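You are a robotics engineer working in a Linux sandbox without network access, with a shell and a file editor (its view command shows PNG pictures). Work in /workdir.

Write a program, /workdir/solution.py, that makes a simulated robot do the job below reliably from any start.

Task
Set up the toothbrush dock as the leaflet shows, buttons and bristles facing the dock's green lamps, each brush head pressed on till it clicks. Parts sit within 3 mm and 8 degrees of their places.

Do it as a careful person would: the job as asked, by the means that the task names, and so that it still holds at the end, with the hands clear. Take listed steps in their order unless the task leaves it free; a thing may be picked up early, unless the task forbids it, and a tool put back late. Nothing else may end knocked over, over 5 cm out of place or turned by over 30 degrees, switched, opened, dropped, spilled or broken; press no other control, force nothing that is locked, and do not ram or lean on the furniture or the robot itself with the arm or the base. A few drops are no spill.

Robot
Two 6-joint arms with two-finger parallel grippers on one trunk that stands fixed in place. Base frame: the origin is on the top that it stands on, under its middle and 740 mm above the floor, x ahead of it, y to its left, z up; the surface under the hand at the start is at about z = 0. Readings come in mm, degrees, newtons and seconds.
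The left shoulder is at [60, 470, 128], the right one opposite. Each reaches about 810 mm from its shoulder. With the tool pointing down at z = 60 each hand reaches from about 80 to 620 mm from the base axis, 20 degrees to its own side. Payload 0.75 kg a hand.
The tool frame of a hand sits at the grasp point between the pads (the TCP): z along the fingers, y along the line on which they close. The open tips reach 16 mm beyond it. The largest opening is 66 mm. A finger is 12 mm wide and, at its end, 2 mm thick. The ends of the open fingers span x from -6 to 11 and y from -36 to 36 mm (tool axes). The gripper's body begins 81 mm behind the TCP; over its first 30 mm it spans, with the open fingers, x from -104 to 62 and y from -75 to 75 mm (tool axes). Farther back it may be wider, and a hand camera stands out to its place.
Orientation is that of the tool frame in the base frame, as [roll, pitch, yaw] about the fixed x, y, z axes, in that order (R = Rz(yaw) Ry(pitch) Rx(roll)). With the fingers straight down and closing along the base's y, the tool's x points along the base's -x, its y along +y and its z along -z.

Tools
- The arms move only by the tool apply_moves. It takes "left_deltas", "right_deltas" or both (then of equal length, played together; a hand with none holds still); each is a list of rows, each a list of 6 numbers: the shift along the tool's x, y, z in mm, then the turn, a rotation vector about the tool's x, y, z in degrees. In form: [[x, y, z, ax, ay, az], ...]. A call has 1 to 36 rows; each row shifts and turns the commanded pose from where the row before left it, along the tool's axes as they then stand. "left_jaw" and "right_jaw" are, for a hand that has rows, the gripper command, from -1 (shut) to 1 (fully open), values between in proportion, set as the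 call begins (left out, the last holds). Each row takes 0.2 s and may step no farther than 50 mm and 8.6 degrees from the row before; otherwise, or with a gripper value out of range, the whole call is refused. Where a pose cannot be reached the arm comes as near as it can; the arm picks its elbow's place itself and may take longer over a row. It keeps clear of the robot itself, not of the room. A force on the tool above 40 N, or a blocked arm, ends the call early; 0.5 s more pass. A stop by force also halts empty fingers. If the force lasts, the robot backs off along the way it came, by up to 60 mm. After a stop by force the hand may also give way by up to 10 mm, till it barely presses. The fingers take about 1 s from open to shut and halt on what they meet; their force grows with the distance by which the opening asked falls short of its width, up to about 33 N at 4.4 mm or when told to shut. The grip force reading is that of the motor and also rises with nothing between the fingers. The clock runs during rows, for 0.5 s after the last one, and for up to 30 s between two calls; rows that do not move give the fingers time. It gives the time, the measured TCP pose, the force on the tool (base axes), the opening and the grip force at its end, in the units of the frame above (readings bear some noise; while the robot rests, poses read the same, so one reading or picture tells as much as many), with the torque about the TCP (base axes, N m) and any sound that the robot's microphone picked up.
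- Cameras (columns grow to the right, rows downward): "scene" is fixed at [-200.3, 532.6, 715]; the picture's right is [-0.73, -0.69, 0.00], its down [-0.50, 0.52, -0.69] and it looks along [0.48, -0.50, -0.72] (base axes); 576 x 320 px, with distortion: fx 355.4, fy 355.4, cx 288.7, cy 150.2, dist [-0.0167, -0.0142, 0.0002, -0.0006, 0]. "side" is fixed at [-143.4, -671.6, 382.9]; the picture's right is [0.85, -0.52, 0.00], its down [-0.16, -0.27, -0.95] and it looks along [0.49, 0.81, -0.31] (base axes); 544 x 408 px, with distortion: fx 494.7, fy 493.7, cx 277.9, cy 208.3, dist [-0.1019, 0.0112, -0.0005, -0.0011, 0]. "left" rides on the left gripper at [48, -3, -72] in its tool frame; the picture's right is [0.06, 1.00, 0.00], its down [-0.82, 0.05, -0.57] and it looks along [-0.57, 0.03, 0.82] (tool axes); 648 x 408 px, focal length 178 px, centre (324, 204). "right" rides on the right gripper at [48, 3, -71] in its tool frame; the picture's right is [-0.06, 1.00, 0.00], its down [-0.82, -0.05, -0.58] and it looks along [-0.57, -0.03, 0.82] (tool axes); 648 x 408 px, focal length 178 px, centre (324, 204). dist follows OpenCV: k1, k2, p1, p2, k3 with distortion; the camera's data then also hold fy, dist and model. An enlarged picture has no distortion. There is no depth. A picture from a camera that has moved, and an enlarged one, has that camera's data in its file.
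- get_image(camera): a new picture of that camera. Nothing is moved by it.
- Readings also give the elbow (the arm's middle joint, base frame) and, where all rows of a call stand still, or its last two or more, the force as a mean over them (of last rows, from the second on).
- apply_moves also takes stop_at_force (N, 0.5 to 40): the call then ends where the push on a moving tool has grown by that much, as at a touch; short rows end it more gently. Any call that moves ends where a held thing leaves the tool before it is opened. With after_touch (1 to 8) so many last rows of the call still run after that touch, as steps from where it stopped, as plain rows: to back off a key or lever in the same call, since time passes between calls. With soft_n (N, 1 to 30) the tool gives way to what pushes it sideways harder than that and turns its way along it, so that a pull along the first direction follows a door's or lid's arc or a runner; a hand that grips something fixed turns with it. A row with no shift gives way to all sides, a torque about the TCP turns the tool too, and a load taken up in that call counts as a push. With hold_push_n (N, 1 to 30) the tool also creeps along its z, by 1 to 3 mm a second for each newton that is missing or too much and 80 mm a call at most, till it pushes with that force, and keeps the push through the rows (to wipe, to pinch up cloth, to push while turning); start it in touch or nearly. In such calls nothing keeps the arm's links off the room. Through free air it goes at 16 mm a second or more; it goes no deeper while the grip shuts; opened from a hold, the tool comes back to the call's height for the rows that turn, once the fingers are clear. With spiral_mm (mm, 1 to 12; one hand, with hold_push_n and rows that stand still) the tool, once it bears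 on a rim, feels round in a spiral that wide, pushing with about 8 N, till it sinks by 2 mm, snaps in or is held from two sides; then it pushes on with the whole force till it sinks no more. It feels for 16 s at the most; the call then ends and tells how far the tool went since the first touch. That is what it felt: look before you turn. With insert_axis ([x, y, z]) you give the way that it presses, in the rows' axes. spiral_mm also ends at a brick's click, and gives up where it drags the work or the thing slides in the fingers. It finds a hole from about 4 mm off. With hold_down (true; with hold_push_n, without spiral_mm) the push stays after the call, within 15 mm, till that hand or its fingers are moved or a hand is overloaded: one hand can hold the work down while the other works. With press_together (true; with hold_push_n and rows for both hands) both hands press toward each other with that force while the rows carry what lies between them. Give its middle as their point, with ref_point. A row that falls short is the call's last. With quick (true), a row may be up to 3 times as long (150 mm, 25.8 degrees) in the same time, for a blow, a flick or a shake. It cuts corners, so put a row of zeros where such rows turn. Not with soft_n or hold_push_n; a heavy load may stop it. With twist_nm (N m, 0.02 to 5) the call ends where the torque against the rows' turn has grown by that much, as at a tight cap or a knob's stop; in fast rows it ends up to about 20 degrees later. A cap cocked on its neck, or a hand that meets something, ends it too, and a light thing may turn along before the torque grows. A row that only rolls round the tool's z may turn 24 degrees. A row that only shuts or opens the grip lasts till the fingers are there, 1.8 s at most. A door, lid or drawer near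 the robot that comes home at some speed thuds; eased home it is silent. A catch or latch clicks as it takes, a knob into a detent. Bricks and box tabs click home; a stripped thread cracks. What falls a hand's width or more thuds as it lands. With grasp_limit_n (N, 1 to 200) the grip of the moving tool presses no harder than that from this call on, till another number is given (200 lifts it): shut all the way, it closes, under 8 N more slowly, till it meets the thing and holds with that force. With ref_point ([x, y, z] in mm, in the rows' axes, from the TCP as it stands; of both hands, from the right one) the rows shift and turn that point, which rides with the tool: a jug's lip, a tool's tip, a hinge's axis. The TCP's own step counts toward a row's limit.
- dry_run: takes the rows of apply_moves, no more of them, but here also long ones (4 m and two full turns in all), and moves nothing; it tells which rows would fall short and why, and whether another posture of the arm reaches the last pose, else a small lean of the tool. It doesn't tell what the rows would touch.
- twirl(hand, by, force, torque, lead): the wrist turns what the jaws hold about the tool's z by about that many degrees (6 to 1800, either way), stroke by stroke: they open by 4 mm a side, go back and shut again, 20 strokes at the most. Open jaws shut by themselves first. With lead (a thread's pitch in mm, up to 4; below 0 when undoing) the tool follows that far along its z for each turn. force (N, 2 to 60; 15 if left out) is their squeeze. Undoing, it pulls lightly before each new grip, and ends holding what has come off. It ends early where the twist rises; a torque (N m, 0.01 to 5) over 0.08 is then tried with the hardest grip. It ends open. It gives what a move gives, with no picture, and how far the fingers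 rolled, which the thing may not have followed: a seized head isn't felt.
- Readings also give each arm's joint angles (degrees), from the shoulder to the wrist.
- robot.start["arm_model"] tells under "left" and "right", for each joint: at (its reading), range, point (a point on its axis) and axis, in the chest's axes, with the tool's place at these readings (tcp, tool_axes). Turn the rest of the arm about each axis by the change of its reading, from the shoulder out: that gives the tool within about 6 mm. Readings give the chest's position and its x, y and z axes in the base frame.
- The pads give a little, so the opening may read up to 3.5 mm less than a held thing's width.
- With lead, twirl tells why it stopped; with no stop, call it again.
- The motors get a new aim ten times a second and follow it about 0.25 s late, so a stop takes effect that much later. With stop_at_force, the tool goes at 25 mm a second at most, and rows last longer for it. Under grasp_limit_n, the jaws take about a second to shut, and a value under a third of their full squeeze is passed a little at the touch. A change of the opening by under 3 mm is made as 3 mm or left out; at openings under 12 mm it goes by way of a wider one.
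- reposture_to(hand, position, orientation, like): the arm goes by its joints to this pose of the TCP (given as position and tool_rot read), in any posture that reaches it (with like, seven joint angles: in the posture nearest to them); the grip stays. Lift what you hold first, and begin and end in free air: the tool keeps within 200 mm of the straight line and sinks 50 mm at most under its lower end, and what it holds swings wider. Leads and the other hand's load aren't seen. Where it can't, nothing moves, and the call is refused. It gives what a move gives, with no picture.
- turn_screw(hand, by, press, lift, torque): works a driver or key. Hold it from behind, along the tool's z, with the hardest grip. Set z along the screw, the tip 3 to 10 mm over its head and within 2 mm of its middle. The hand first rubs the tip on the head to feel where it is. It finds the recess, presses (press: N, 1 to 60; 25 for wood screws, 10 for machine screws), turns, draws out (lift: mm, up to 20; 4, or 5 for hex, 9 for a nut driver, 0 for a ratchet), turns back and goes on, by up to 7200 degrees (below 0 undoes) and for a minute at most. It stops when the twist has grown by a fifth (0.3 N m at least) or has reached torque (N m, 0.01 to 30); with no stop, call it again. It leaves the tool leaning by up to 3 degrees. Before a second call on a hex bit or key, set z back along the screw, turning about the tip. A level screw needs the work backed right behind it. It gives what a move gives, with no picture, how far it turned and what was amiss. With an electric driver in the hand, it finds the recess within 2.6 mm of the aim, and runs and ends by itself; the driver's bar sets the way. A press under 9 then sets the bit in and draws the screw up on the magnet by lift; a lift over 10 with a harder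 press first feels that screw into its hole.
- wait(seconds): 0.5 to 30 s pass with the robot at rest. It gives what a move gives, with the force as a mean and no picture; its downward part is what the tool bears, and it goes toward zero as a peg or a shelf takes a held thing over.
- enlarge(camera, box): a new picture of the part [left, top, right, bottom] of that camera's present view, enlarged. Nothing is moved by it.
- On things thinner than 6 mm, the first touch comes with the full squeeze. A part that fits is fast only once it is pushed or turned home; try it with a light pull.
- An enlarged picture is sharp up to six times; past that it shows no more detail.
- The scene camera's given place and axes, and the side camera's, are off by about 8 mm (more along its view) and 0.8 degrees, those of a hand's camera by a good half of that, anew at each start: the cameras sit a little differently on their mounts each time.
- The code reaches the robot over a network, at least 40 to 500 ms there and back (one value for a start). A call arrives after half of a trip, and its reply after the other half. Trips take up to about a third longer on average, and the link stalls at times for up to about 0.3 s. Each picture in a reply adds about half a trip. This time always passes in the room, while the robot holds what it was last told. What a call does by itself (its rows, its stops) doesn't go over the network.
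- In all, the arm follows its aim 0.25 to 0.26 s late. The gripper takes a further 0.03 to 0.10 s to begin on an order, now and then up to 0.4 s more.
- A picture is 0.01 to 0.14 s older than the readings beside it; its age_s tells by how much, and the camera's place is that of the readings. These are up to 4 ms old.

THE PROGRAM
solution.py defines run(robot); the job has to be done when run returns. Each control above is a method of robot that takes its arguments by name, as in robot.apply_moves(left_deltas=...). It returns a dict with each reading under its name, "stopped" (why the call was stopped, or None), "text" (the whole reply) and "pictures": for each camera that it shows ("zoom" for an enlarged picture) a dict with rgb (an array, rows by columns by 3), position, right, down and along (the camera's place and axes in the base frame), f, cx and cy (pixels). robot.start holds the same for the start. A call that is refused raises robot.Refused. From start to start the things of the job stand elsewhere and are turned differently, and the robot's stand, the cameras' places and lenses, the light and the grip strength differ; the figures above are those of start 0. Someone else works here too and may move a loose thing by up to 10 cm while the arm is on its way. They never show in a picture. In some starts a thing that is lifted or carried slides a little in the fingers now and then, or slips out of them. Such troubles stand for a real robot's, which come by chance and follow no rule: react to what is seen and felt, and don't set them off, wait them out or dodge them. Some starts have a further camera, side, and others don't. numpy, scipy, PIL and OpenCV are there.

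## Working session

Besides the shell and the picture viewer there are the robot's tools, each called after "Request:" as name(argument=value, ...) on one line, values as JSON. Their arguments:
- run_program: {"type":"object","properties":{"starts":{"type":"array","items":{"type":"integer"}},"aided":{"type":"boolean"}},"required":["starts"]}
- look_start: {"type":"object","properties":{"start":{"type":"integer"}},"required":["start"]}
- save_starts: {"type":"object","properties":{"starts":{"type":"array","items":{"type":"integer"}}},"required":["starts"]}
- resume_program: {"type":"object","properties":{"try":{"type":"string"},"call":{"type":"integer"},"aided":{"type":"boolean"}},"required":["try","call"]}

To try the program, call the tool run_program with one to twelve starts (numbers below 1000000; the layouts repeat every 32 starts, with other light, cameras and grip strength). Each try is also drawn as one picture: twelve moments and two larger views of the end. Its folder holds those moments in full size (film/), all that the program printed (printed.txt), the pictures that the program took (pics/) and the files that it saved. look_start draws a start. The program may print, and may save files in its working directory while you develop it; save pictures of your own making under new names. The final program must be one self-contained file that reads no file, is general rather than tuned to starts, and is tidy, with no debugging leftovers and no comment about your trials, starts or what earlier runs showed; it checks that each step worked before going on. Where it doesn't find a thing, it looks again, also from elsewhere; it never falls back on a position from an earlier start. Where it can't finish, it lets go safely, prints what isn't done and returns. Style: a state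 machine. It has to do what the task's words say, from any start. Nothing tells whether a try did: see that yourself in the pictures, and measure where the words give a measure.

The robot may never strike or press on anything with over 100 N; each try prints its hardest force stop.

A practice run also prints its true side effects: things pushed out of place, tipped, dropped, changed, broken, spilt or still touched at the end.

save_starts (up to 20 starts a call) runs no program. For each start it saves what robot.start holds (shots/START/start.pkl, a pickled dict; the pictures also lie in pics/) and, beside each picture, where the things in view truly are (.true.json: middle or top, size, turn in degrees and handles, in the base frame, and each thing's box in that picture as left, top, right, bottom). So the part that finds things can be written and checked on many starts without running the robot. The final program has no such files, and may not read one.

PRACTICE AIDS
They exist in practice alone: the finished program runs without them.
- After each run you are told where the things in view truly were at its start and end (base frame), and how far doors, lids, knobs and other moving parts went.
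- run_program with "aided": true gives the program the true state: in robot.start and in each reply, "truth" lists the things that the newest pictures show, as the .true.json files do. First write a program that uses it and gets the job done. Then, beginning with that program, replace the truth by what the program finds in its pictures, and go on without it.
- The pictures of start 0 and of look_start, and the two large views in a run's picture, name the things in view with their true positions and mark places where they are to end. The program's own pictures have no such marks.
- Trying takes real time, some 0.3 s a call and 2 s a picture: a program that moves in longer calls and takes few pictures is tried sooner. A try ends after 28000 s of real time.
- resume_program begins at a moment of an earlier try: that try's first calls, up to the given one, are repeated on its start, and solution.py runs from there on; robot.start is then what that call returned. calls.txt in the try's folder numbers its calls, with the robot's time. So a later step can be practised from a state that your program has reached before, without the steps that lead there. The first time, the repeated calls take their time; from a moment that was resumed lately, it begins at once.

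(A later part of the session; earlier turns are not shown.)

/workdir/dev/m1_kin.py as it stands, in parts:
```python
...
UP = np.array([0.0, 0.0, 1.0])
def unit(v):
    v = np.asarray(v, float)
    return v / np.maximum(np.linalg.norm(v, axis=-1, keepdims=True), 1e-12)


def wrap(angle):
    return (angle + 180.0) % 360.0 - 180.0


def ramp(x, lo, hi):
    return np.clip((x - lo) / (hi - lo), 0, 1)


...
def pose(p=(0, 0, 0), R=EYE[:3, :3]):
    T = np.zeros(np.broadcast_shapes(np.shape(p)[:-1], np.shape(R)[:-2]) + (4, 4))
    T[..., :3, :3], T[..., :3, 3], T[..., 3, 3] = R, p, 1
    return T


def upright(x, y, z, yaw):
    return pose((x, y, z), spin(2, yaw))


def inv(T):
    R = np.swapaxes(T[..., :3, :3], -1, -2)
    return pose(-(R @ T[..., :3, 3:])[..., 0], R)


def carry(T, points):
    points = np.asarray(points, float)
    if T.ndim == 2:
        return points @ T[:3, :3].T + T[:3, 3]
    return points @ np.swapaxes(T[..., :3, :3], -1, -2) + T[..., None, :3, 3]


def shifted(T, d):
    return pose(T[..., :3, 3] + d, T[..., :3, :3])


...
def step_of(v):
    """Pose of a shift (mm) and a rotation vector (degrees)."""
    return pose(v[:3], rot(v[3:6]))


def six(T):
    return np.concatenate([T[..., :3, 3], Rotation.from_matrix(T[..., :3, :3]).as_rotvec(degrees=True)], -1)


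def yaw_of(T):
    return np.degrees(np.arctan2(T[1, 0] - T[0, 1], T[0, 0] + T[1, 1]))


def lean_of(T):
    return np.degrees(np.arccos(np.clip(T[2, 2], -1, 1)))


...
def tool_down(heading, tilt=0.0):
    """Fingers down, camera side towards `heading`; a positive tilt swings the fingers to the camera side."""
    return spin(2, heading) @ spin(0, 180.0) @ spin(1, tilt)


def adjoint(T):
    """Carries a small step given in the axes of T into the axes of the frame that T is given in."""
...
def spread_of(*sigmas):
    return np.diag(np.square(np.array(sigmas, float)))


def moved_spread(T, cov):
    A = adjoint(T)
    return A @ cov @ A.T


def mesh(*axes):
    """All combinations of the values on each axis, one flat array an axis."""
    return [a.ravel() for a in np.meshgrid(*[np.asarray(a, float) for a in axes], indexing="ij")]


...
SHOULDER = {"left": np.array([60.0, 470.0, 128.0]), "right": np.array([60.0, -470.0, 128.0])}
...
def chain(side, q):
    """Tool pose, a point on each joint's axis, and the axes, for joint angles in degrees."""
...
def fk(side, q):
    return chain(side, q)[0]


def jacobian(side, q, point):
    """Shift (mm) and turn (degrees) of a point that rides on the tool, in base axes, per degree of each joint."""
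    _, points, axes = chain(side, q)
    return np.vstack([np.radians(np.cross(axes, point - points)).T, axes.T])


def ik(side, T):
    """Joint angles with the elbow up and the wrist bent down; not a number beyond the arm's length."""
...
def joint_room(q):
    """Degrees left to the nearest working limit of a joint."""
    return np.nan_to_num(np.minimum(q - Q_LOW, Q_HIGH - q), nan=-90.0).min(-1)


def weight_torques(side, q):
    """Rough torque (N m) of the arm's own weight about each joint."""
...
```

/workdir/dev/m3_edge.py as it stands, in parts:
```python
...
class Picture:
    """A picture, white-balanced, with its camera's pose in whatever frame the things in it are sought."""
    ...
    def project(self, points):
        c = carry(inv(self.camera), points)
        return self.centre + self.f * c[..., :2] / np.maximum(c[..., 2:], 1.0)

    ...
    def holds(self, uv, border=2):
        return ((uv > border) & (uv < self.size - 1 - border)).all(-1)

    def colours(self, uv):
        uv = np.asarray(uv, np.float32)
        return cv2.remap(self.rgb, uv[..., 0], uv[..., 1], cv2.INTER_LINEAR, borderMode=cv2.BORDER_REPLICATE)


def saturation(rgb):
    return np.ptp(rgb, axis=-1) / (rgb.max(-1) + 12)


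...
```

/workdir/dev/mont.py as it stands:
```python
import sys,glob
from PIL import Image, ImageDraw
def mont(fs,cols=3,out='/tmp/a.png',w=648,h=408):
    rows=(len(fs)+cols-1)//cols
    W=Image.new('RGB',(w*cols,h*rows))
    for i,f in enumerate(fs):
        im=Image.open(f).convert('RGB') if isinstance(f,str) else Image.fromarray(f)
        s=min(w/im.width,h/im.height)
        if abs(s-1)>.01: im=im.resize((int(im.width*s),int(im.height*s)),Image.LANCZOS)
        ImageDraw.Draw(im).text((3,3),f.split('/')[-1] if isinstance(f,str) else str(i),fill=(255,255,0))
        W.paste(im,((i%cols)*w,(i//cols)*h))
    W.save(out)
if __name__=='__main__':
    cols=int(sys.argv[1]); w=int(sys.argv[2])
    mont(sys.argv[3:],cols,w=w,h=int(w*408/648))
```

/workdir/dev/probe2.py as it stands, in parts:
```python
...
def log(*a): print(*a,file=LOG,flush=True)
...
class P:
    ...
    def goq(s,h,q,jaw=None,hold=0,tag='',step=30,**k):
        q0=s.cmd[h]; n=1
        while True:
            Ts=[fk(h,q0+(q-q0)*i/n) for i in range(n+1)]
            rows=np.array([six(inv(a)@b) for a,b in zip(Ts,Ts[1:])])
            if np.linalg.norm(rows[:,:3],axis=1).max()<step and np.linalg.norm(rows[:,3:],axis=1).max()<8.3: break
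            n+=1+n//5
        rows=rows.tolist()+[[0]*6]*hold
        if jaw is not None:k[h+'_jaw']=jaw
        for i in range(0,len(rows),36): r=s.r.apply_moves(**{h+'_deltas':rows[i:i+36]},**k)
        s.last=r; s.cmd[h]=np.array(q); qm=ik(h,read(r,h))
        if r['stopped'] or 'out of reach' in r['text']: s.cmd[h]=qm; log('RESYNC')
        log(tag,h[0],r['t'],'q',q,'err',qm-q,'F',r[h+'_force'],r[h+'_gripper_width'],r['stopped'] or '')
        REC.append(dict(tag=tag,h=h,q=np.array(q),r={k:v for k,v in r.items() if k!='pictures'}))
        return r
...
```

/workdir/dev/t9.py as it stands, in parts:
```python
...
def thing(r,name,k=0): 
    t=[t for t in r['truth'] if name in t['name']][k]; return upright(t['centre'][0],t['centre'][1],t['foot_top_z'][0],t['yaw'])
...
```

```bash
cd /workdir/dev; python3 - <<'E'
import pickle,numpy as np
from m3_edge import *
np.set_printoptions(precision=3,suppress=True,linewidth=200)
def read(r,h): return pose(r[h+'_position'],Rotation.from_euler('xyz',r[h+'_tool_rot'],degrees=True).as_matrix())
for run in ('009_start0','010_start0','011_start0'):
    R=pickle.load(open(f'../runs/{run}/rec.pkl','rb'))
    for h in('left','right'):
        E=[e for e in R['rec'] if 'q' in e and e['h']==h]
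        X=[];Y=[];Q=[]
        for e in E:
            T=read(e['r'],h); q=ik(h,T); J=jacobian(h,q,T[:3,3]); F=np.array(e['r'][h+'_force']); M=np.array(e['r'][h+'_moment'])
            tau=np.degrees(J[:3].T@F)/1000+J[3:].T@M
            X.append(e['q']-q);Y.append(tau);Q.append(q)
        X,Y,Q=map(np.array,(X,Y,Q)); ok=np.abs(np.diff(Q,axis=0)).max(1)<8
        dX,dY=np.diff(X,axis=0)[ok],np.diff(Y,axis=0)[ok]
        if ok.sum()>5: print(run,h,ok.sum(),'K Nm/deg',-(dX*dY).sum(0)/(dX*dX).sum(0),'corr',[round(np.corrcoef(dX[:,k],dY[:,k])[0,1],2) for k in range(6)],'tau sd',Y.std(0))
E
```

```text
009_start0 left 38 K Nm/deg [-0.016  0.016  0.011  0.025  0.001 -0.   ] corr [np.float64(0.11), np.float64(-0.12), np.float64(-0.12), np.float64(-0.25), np.float64(-0.02), np.float64(0.06)] tau sd [0.158 0.327 0.447 0.111 0.23  0.023]
009_start0 right 43 K Nm/deg [ 0.005  0.01   0.02  -0.004 -0.002  0.   ] corr [np.float64(-0.08), np.float64(-0.12), np.float64(-0.17), np.float64(0.21), np.float64(0.03), np.float64(-0.18)] tau sd [0.204 0.327 0.534 0.105 0.32  0.02 ]
```

```bash
cd /workdir/dev; cat > t14.py <<'E'
import pickle,json
from dbg import *
tiles={}; stats={}
def table_colour(pic):
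    x,y=mesh(np.arange(60,460,8),np.arange(-380,420,8)); uv=pic.project(np.column_stack([x,y,0*x])); uv=uv[pic.holds(uv)]
    if len(uv)<100: return None
    c=pic.colours(uv[None])[0]; ok=(c[:,0]>1.12*c[:,1])&(c[:,0]>1.3*c[:,2])&(c[:,0]>35)
    return np.median(c[ok],0) if ok.sum()>60 else None
for i in range(32):
    s=pickle.load(open(f'../shots/{i}/start.pkl','rb'))
    for cam,d in s['pictures'].items():
        pic=Picture(d); tc=table_colour(pic)
        if tc is None: continue
        stats.setdefault('table',[]).append(tc)
        for t in json.load(open(f'../shots/{i}/pics/000_{cam}.true.json'))['things']:
            if 'box' not in t: continue
            l,u,r,b=t['box']
            if l<0 or u<0 or r>=pic.size[0] or b>=pic.size[1]: continue
            c=pic.raw[u:b+1,l:r+1]/tc; c=c.reshape(-1,3)
            lg=np.log(c+.03); dev=np.linalg.norm(lg,axis=1); ok=(c.max(1)>.75) if 'black' not in t['name'] else dev>0
            if ok.sum()<10: continue
            c=c[ok][dev[ok]>np.percentile(dev[ok],70)]
            if len(c): stats.setdefault(t['name'],[]).append(np.median(c,0))
T=np.array(stats.pop('table')); print('table',len(T),np.percentile(T,[2,50,98],axis=0),np.percentile(T/T[:,1:2],[2,10,50,90,98],axis=0))
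W=np.median(stats['toothbrush dock'],0); print('white/table',W)
for k,v in stats.items():
    v=np.array(v)/W*200; r,g,b=v.T; hue=np.degrees(np.arctan2(np.sqrt(3)*(g-b),2*r-g-b)); hue=np.where(hue<-90,hue+360,hue)
    print(f'{k:26}',len(v),'hue',np.percentile(hue,[5,25,50,75,95]).round(),'sat',np.percentile(saturation(v),[5,25,50,75,95]),'top',np.percentile(v.max(1),[5,50,95]).round())
v=200/W; print('table as balanced',v,saturation(v))
E
python3 t14.py
```

```text
table 128 [[ 78.78  57.73  40.62]
 [ 92.74  68.65  51.38]
 [118.81  92.73  77.98]] [[1.24 1.   0.71]
 [1.29 1.   0.73]
 [1.36 1.   0.75]
 [1.42 1.   0.79]
 [1.46 1.   0.85]]
white/table [2.43 3.17 3.95]
toothbrush dock            105 hue [  8.  34. 116. 199. 214.] sat [0.   0.01 0.01 0.03 0.11] top [172. 201. 220.]
drip tray                  89 hue [ 34. 208. 210. 212. 221.] sat [0.05 0.09 0.11 0.12 0.14] top [ 87. 117. 137.]
pink toothbrush handle     106 hue [-17.  -8.  -0.  16.  34.] sat [0.04 0.08 0.19 0.24 0.34] top [122. 165. 188.]
yellow name ring           83 hue [39. 45. 46. 47. 49.] sat [0.45 0.59 0.73 0.81 0.84] top [ 80. 116. 194.]
green name ring            82 hue [ 94. 112. 118. 123. 125.] sat [0.23 0.38 0.44 0.48 0.52] top [ 62.  85. 145.]
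teal toothbrush handle     104 hue [-10.  29. 115. 178. 187.] sat [0.02 0.04 0.08 0.14 0.4 ] top [ 91. 144. 180.]
orange name ring           90 hue [19. 21. 22. 23. 25.] sat [0.53 0.7  0.76 0.78 0.82] top [ 78. 100. 178.]
brush head                 297 hue [ 8. 23. 29. 36. 55.] sat [0.01 0.03 0.05 0.07 0.28] top [131. 162. 181.]
peg board                  99 hue [22. 32. 35. 37. 38.] sat [0.09 0.27 0.33 0.37 0.41] top [124. 148. 166.]
handle block               101 hue [21. 29. 32. 34. 36.] sat [0.27 0.32 0.35 0.37 0.41] top [116. 139. 157.]
leaflet                    77 hue [ 28.  34.  44.  55. 114.] sat [0.01 0.02 0.03 0.05 0.1 ] top [134. 184. 200.]
black toothbrush handle    96 hue [  4.  19.  31.  37. 169.] sat [0.02 0.08 0.15 0.23 0.34] top [ 25.  42. 174.]
table as balanced [82.4  63.18 50.67] 0.33610204
```

```bash
cd /workdir/dev; ls ../runs/009_start0/pics | head -8; df -h /workdir | tail -1; cat > m5_arm.py <<'E'
from m4_parts import *  # BUILD-DROP
# ---------------------------------------------------------------- arms and their calibration

PLAY = np.array([0.1, 0.75, 0.38, 0.28, 0.38, 0.16])        # degrees by which a moving joint trails its command
STIFFNESS = np.array([0.75, 4.6, 3.9, 0.7, 0.65, 0.2])      # N m per degree
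CAMERA_MOUNT = {"left": step_of([47.4, -2.8, -72.35, -28.1, -26.45, 83.66]), "right": step_of([47.35, 2.9, -70.9, -26.87, -28.54, 90.22])}
ARM_DOUBT = np.array([4, 4, 4, 0.5, 0.5, 0.5] + [2.2] * 6 + [0.01, 0.15, 0.15, 0.3, 0.3, 0.01] + [5, 5, 5, 0.4, 0.4, 0.4])
CAMERA_NOISE = spread_of(0.5, 0.5, 0.5, 0.12, 0.12, 0.12)
FULL_OPENING = 66.0


class Interrupted(Exception):
    """A move ended before its last row, or the thing in the hand is gone."""


class Arm:
    """An arm: where its fingers and camera truly are, and moves that allow for the play in its joints."""

    def __init__(self, robot, side):
        self.robot, self.side = robot, side
        self.eye = CAMERA_MOUNT[side]   # the camera, seen from the fingers
        self.set_errors(np.zeros(len(ARM_DOUBT)))
        self.load, self.in_hand, self.held_width = None, None, 0.0
        self.heard = ""
        self.take(robot.start)
        self.resync()

    def set_errors(self, errors):
        """Errors of the base's pose, the joints' zeros, their sag under weight, and the camera's mount."""
        self.errors = errors
        self.base = pose(SHOULDER[self.side]) @ step_of(errors[:6]) @ pose(-SHOULDER[self.side])
        self.wrist = CAMERA_MOUNT[self.side] @ step_of(errors[18:])

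    def bent(self, q):
        return q + self.errors[6:12] + self.errors[12:18] * weight_torques(self.side, q)

    def camera_at(self, q):
        return self.base @ fk(self.side, self.bent(q)) @ self.wrist

    def tool_at(self, q):
        return self.camera_at(q) @ inv(self.eye)

    def joints_for(self, T):
        q = ik(self.side, inv(self.base) @ T @ self.eye @ inv(self.wrist)) - self.errors[6:12]
        return q - self.errors[12:18] * weight_torques(self.side, q)

    def camera_rates(self, q):
        """How the camera's pose, in its own axes, changes with each of the errors."""
        camera = fk(self.side, self.bent(q)) @ self.wrist
        joints = adjoint(pose(R=camera[:3, :3].T)) @ jacobian(self.side, self.bent(q), camera[:3, 3])
        return np.hstack([adjoint(inv(camera) @ pose(SHOULDER[self.side])), joints, joints * weight_torques(self.side, q), np.eye(6)])

    @property
    def tool(self):
        return self.tool_at(self.q)

    def take(self, reply):
        turn = Rotation.from_euler("xyz", reply[self.side + "_tool_rot"], degrees=True)
        self.q = ik(self.side, pose(reply[self.side + "_position"], turn.as_matrix()))
        self.opening = float(reply[self.side + "_gripper_width"])
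        self.force = np.array(reply[self.side + "_force"], float)
        self.heard += " ".join(line for line in reply["text"].lower().splitlines() if "sound" in line or "click" in line)

    def resync(self):
        """Takes the command to stand where the arm does."""
        self.command, self.goal, self.lead = self.q.copy(), self.q.copy(), np.zeros(6)

    def send(self, commands, opening=None, **options):
        """Plays a list of joint commands as rows."""
        rows = []
        for command in commands:
            whole = six(inv(fk(self.side, self.command)) @ fk(self.side, command))
            parts = 1 + int(max(np.linalg.norm(whole[:3]) / 45, np.linalg.norm(whole[3:]) / 8.2))
            poses = fk(self.side, np.linspace(self.command, command, parts + 1))
            rows += six(inv(poses[:-1]) @ poses[1:]).tolist()
            self.command = np.array(command)
        if opening is not None:
            options[self.side + "_jaw"] = float(np.clip(2 * opening / FULL_OPENING - 1, -1, 1))
        for first in range(0, len(rows), 36):
            reply = self.robot.apply_moves(**{self.side + "_deltas": rows[first:first + 36]}, **options)
            self.take(reply)
            trace_move(self, reply, len(rows))  # DEV
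            if reply["stopped"] or "out of reach" in reply["text"]:
                self.resync()
                raise Interrupted(reply["stopped"] or "a pose was out of reach")
            if self.load and opening is None and self.opening < self.held_width - max(1.5, 0.35 * self.held_width):
                self.resync()
                raise Interrupted("the fingers are empty")

    def follow(self, path, pace=30.0, push=0.0, **options):
        """Goes through a list of joint angles at so many mm a row, each joint led by its play."""
        commands = []
        for q in path:
            ends = fk(self.side, np.linspace(self.goal, q, 5))
            steps = six(inv(ends[:-1]) @ ends[1:])
            length = max(np.linalg.norm(steps[:, :3], axis=1).sum() / pace, np.linalg.norm(steps[:, 3:], axis=1).sum() / min(7.0, pace / 2))
            for point in np.linspace(self.goal, q, 2 + int(length))[1:]:
                self.lead = np.clip(self.lead + 10 * (point - self.goal), -PLAY, PLAY)
                self.goal = point
                commands.append(point + self.lead + push)
        self.send(commands + commands[-1:], **options)

    def learn_offset(self, gain):
        """After a move through free air, what is left of the way shows where the command truly stands."""
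        self.command = self.command - gain * np.clip(self.goal - self.q, -1.5, 1.5)

    def travel(self, path, pace=30.0, **options):
        self.follow(path, pace, **options)
        self.learn_offset(0.5)

    def straight_path(self, T, step=15.0):
        """Joint angles along the straight way from the last goal to a pose of the tool."""
        start = self.tool_at(self.goal)
        way = six(inv(start) @ T)
        count = 1 + int(max(np.linalg.norm(way[:3]) / step, np.linalg.norm(way[3:]) / 6))
        path = self.joints_for(np.array([start @ step_of(way * k / count) for k in range(1, count + 1)]))
        if joint_room(path).min() < -0.4:
            raise Interrupted("the way is out of reach")
        return path

    def slide(self, T, pace=15.0, **options):
        self.follow(self.straight_path(T, pace * 0.95), pace, **options)

    def settle(self, T, tolerance, tries=4, rise=10.0):
        """Comes to rest at a pose from above, every joint leaning the way that it will go on downwards."""
        q, above = self.joints_for(np.array([T, shifted(T, rise * UP)]))
        if joint_room(np.array([q, above])).min() < -0.4:
            raise Interrupted("the place is out of reach")
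        way = np.where(q < above, -1, 1) * np.maximum(np.abs(q - above), 0.25)
        for attempt in range(tries):
            self.follow([q - way, q], 6.0)
            miss = six(inv(pose(T[:3, 3])) @ self.tool @ pose(R=T[:3, :3].T))
            trace("settle", miss, self.goal - self.q)  # DEV
            if max(np.linalg.norm(miss[:2]), abs(miss[2]) / 2.5, 2 * np.linalg.norm(miss[3:])) < tolerance:
                return
            if attempt < tries - 1:
                self.learn_offset(0.9 if attempt == 0 else 0.6)

    def yielding(self, force, point):
        """How far the joints' commands must lie ahead for the tool to push with this force at a point."""
        return np.degrees(jacobian(self.side, self.q, point)[:3].T @ force) / 1000 / STIFFNESS

    def relax(self):
        """Brings the command back to where the arm stands, so that it stops pressing."""
        self.goal, self.lead = self.q.copy(), np.zeros(6)
        self.send(list(np.linspace(self.command, self.goal, 3)[1:]))

    def set_opening(self, opening, **options):
        self.send([self.command] * 5, opening, **options)


class Calibration:
    """Fits the errors of both arms, and the places of the things that they saw, to all sightings at once."""

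    def __init__(self, arms):
        self.arms, self.marks, self.sightings = arms, [], []
        self.cov = np.diag(np.tile(ARM_DOUBT ** 2, len(arms)))

    def _rates(self, arm, q, seen, mark):
        rates = np.zeros((6, len(self.arms) * len(ARM_DOUBT) + 3 * len(self.marks)))
        first = self.arms.index(arm) * len(ARM_DOUBT)
        rates[:, first:first + len(ARM_DOUBT)] = adjoint(inv(seen)) @ arm.camera_rates(q)
        if mark is not None:
            first = len(self.arms) * len(ARM_DOUBT) + 3 * mark
            rates[:, first:first + 3] = -np.eye(6)[:, [0, 1, 5]]
        return rates

    def doubt(self, arm, q, T, mark=None):
        """Covariance, in a thing's axes, of where it appears to this arm's camera."""
        seen = inv(arm.camera_at(q)) @ T
        rates = self._rates(arm, q, seen, mark)
        return rates @ self.cov @ rates.T + moved_spread(inv(seen), CAMERA_NOISE)

    def add(self, arm, q, fit, mark=None):
        """Takes in the sighting of a thing that stands on the table, and returns the number of its mark."""
        seen = inv(arm.camera_at(q)) @ fit.T
        if mark is None:
            mark = len(self.marks)
            self.marks.append(upright(*fit.T[:2, 3], 0, yaw_of(fit.T)))
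        info = fit.info / 12
        weight = info @ np.linalg.inv(np.eye(6) + moved_spread(inv(seen), CAMERA_NOISE) @ info)
        self.sightings.append((arm, q, seen, (weight + weight.T) / 2, mark))
        for _ in range(3):
            self._improve()
        return mark

    def _improve(self):
        errors = np.concatenate([arm.errors for arm in self.arms] + [np.zeros(3 * len(self.marks))])
        prior = np.concatenate([np.tile(ARM_DOUBT ** -2, len(self.arms)), np.full(3 * len(self.marks), 1e-6)])
        normal, pull = np.diag(prior), prior * errors
        for arm, q, seen, weight, mark in self.sightings:
            miss, rates = six(inv(self.marks[mark]) @ arm.camera_at(q) @ seen), self._rates(arm, q, seen, mark)
            normal += rates.T @ weight @ rates
            pull += rates.T @ weight @ miss
        self.cov = np.linalg.inv(normal)
        errors -= self.cov @ pull
        for k, arm in enumerate(self.arms):
            arm.set_errors(errors[k * len(ARM_DOUBT):(k + 1) * len(ARM_DOUBT)])
        for k, (x, y, yaw) in enumerate(errors[len(self.arms) * len(ARM_DOUBT):].reshape(-1, 3)):
            self.marks[k] = self.marks[k] @ upright(x, y, 0, yaw)


E
cat > m6_space.py <<'E'
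from m5_arm import *  # BUILD-DROP
from scipy.sparse.csgraph import dijkstra  # BUILD-TOP
# ---------------------------------------------------------------- free space and ways through it

FINGER_LEVELS = (2.0, 10.0, 20.0, 32.0, 46.0, 62.0, 80.0)   # mm from the tips
TIP_BALLS = 12
HAND_BALLS = np.array([(x, y, -97, 16) for x in (-18, 18) for y in (-46, -16, 16, 46)]
                      + [(53, 0, -83, 16), (-78, 0, -123, 29), (-45, 0, -132, 20), (0, 0, -135, 34), (0, 0, -172, 36), (0, 0, -205, 40)], float)
FIXED_RODS = [((0, 0, 0), (0, 0, 66), 54), ((0, 0, 108), (-156, -5, 573), 28)]   # the camera pole between the arms
JOINT_COST = np.array([1.0, 1.0, 0.8, 0.4, 0.4, 0.3])
FAR = 60.0


def hand_balls(opening):
    """Balls that fill the hand, in the tool's frame; those of the fingertips come first."""
    balls = []
    for up in FINGER_LEVELS:
        radius = min(0.9 + 0.175 * up, 12.5)
        for x in np.linspace(-1.4 - 0.36 * min(up, 66) + radius, 8.6 + 0.2 * min(up, 66) - radius, 3):
            balls += [(x, s * (opening / 2 + 0.1 * up + radius), 16 - up, radius) for s in (-1, 1)]
    return np.vstack([balls, HAND_BALLS])


def link_points(arm, q):
    """Shoulder, elbow and wrist."""
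    return carry(arm.base, chain(arm.side, arm.bent(q))[1][..., 1:4, :])


class Space:
    """The room that one arm has among the things, the pole and the other arm."""

    def __init__(self, arm, other, placed, slack=0.0):
        self.arm, self.slack = arm, slack
        self.boxes = [(inv(T @ place), half) for thing, T in placed for place, half in thing.boxes]
        self.rods = [(*carry(T, [a, b]), r) for thing, T in placed for a, b, r in thing.rods]
        self.rods += [(np.array(a, float), np.array(b, float), r) for a, b, r in FIXED_RODS]
        shoulder, elbow, wrist = link_points(other, other.goal)
        self.rods += [(shoulder * (1, 1, 0), shoulder, 100), (shoulder, elbow, 75), (elbow, wrist, 70), (wrist, carry(other.tool_at(other.goal), (0, 0, -50)), 115)]
        self.own_base = (SHOULDER[arm.side] * (1, 1, 0), SHOULDER[arm.side] + 60 * UP, 105)

    def gaps(self, q, opening, load=np.zeros((0, 4)), tips_may_touch=False):
        """For each set of joint angles, the gap to the table and to each obstacle."""
        balls = np.vstack([hand_balls(opening), load])
        shoulder, elbow, wrist = np.moveaxis(link_points(self.arm, q), -2, 0)
        links = [elbow + k * (wrist - elbow) for k in (0, 0.2, 0.4, 0.6, 0.8)] + [shoulder + k * (elbow - shoulder) for k in (0.5, 0.75)]
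        points = np.concatenate([carry(self.arm.tool_at(q), balls[:, :3]), np.stack(links, 1)], 1)
        radii = np.concatenate([balls[:, 3], (52, 45, 40, 40, 40, 45, 48)]) + self.slack
        gaps = [(points[..., 2] - radii)[:, TIP_BALLS if tips_may_touch else 0:].min(1), self._to_rod(points[:, :-7], radii[:-7], *self.own_base)]
        low, high = points.min((0, 1)) - FAR - 50, points.max((0, 1)) + FAR + 50
        for back, half in self.boxes:
            local = np.abs(carry(back, points)) - half
            gaps.append((np.sqrt(np.square(np.maximum(local, 0)).sum(-1)) - radii).min(1))
        for a, b, r in self.rods:
            if (np.minimum(a, b) - r < high).all() and (np.maximum(a, b) + r > low).all():
                gaps.append(self._to_rod(points, radii, a, b, r))
        return np.minimum(np.column_stack(gaps), FAR)

    @staticmethod
    def _to_rod(points, radii, a, b, r):
        d = points - a
        along = d @ (b - a)
        share = np.clip(along / ((b - a) @ (b - a)), 0, 1)
        square = np.einsum("ijk,ijk->ij", d, d) - 2 * share * along + share ** 2 * ((b - a) @ (b - a))
        return (np.sqrt(np.maximum(square, 0)) - r - radii).min(1)

    def route(self, start, end, opening, load=np.zeros((0, 4))):
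        """A list of joint angles that leads from start to end, as wide of everything as it can, or None."""
        nodes = np.vstack([start, end, self._by_ways(start, end)])
        room = self.gaps(nodes, opening, load).min(1)
        for margin in (30.0, 18.0, 10.0):
            keep = room >= margin
            keep[:2] = True
            path = self._search(nodes[keep], room[:2], margin, opening, load)
            if path is not None:
                return path
        return None

    def _by_ways(self, start, end):
        shares, rises, outwards = mesh((0, 0.2, 0.5, 0.8, 1), (25, 70, 130, 200), (-130, -60, 0, 70))
        tools = self.arm.tool_at(start + shares[:, None] * (end - start))
        radial = unit((tools[:, :3, 3] - SHOULDER[self.arm.side]) * (1, 1, 0))
        regular = self.arm.joints_for(shifted(tools, rises[:, None] * UP + outwards[:, None] * radial))
        dice = np.random.default_rng(0)
        mixed = start + dice.random((90, 6)) * (end - start) + dice.normal(size=(90, 6)) * (10, 14, 18, 6, 12, 20) - (0, 12, 8, 0, 0, 0)
        nodes = np.vstack([regular, mixed])
        nodes = nodes[joint_room(nodes) > 0.5]
        leans = self.arm.tool_at(np.vstack([start, end, nodes]))[:, 2, 2]
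        return nodes[leans[2:] < max(leans[0], leans[1], -0.85) + 0.05]

    def _search(self, nodes, end_room, margin, opening, load):
        cost = np.linalg.norm((nodes[:, None] - nodes[None]) * JOINT_COST, axis=2) + 6.0
        checked = set()
        for _ in range(70):
            total, before = dijkstra(cost, indices=0, return_predecessors=True)
            if not np.isfinite(total[1]):
                return None
            order = [1]
            while order[0] != 0:
                order.insert(0, before[order[0]])
            for a, b in zip(order, order[1:]):
                if (a, b) not in checked:
                    sweep = np.abs(nodes[b] - nodes[a]) @ (8, 8, 7, 4, 5, 2)
                    shares = np.linspace(0, 1, 3 + int(sweep / 22))
                    needed = np.full(len(shares), margin)
                    for node, gone in ((a, shares), (b, 1 - shares)):
                        if node < 2:
                            needed = np.minimum(needed, end_room[node] - 1.5 + 0.1 * sweep * gone)
                    if (self.gaps(nodes[a] + shares[:, None] * (nodes[b] - nodes[a]), opening, load).min(1) < needed).any():
                        cost[a, b] = cost[b, a] = 0
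                        break
                    checked.add((a, b))
            else:
                return list(nodes[order[1:]])
        return None


def posture_cost(q):
    """Dislike of joint limits and of a stretched arm; infinite out of reach."""
    room = joint_room(q)
    cost = 3 * ramp(room, 7, 0) ** 2 + 3 * ramp(np.nan_to_num(q[..., 2]), 45, 14) ** 2
    return np.where(room > 0.6, cost, np.inf)


# ---------------------------------------------------------------- grasps

PAD = np.array([3.6, 0.0, 12.0])   # middle of the pads' ends, in the tool's frame
TILTS = (0, -10, 10, -20, 20, -28, 28, -35, 35, -41, 41, 47)


class Grasps:
    """Ways to hold a thing: tool poses in its frame, the widths held, the openings to come with, and their drawbacks."""

    def __init__(self, R, points, width, opening, cost):
        self.tools = pose(points - R @ PAD, R)
        self.width, self.opening, self.cost = (np.broadcast_to(v, len(R)).astype(float) for v in (width, opening, cost))

    def __add__(self, other):
        for name in ("tools", "width", "opening", "cost"):
            setattr(self, name, np.concatenate([getattr(self, name), getattr(other, name)]))
        return self


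def pads_above(clear, tilt):
    """Height of the pads when the lowest corner of the fingertips is just clear of a level."""
    return clear + (16 - PAD[2]) * np.cos(np.radians(tilt)) + 5 * np.abs(np.sin(np.radians(tilt)))


def grasps_of(thing, T):
    """All grasps worth trying on a thing that lies or stands like this."""
    if thing.kind == "tray":
        return tray_grasps()
    if thing.kind != "ring" and lean_of(T) > 40:
        return lying_grasps(thing, T)
    heading, tilt = mesh(np.arange(-180, 180, 10), TILTS)
    R, off_front = tool_down(heading, tilt), np.abs(wrap(heading + 90))
    if thing.kind == "ring":
        return Grasps(R, np.outer(pads_above(1.8, tilt), UP), 23.0, 40.0, 0.0)
    if thing.kind == "head":
        return Grasps(R, np.outer(pads_above(6.0, tilt), UP), 15.0, 36.0, 0.6 * np.abs(np.cos(np.radians(off_front))))
    over_button = np.abs(off_front - 90) < 49
    return Grasps(R, np.outer(pads_above(106.0, tilt), UP), 26.5, 44.0, np.where(over_button, np.inf, 4.0 * (off_front > 90) + off_front / 90))


def lying_grasps(thing, T):
    """Grasps from above on a handle or head that has fallen over, leaning so that it can be stood up again."""
    height, width = (85.0, 27.5) if thing.kind == "handle" else (20.0, 14.5)
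    up = T[2, :3]
    turn, tilt = mesh((0, 180), (42, 47, 52, 60, 70))
    R = tool_down(np.degrees(np.arctan2(-up[1], -up[0])) + turn, np.where(turn == 0, tilt, -tilt))
    return Grasps(R, height * UP + 0.06 * width * R[:, :, 2] * (1, 1, 0), width, width + 20, 0.0)


def tray_grasps():
    x, heading, tilt = mesh((0, -20, 20, -45, 45, -70, 70), (0, 180), TILTS)
    grasps = Grasps(tool_down(heading, tilt), np.column_stack([x, 0 * x, pads_above(3.5, tilt)]), 56.0, FULL_OPENING, (x / 30) ** 2)
    x, y, heading, tilt = mesh((0, -35, 35, -70, 70), (-26.8, 26.8), (0, 180), TILTS)
    grasps += Grasps(tool_down(heading, tilt), np.column_stack([x, y, pads_above(4.5, tilt)]), 2.5, 20.0, 12 + (x / 30) ** 2)
    x, heading, tilt = mesh((-84.8, 84.8), (-90, 90), TILTS)
    return grasps + Grasps(tool_down(heading, tilt), np.column_stack([x, 0 * x, pads_above(4.5, tilt)]), 2.5, 20.0, 20.0)


E
```

```text
000_left.json
000_left.png
000_right.json
000_right.png
000_scene.json
000_scene.png
000_side.json
000_side.png
/dev/vda        252G  2.7G   79G   4% /
```

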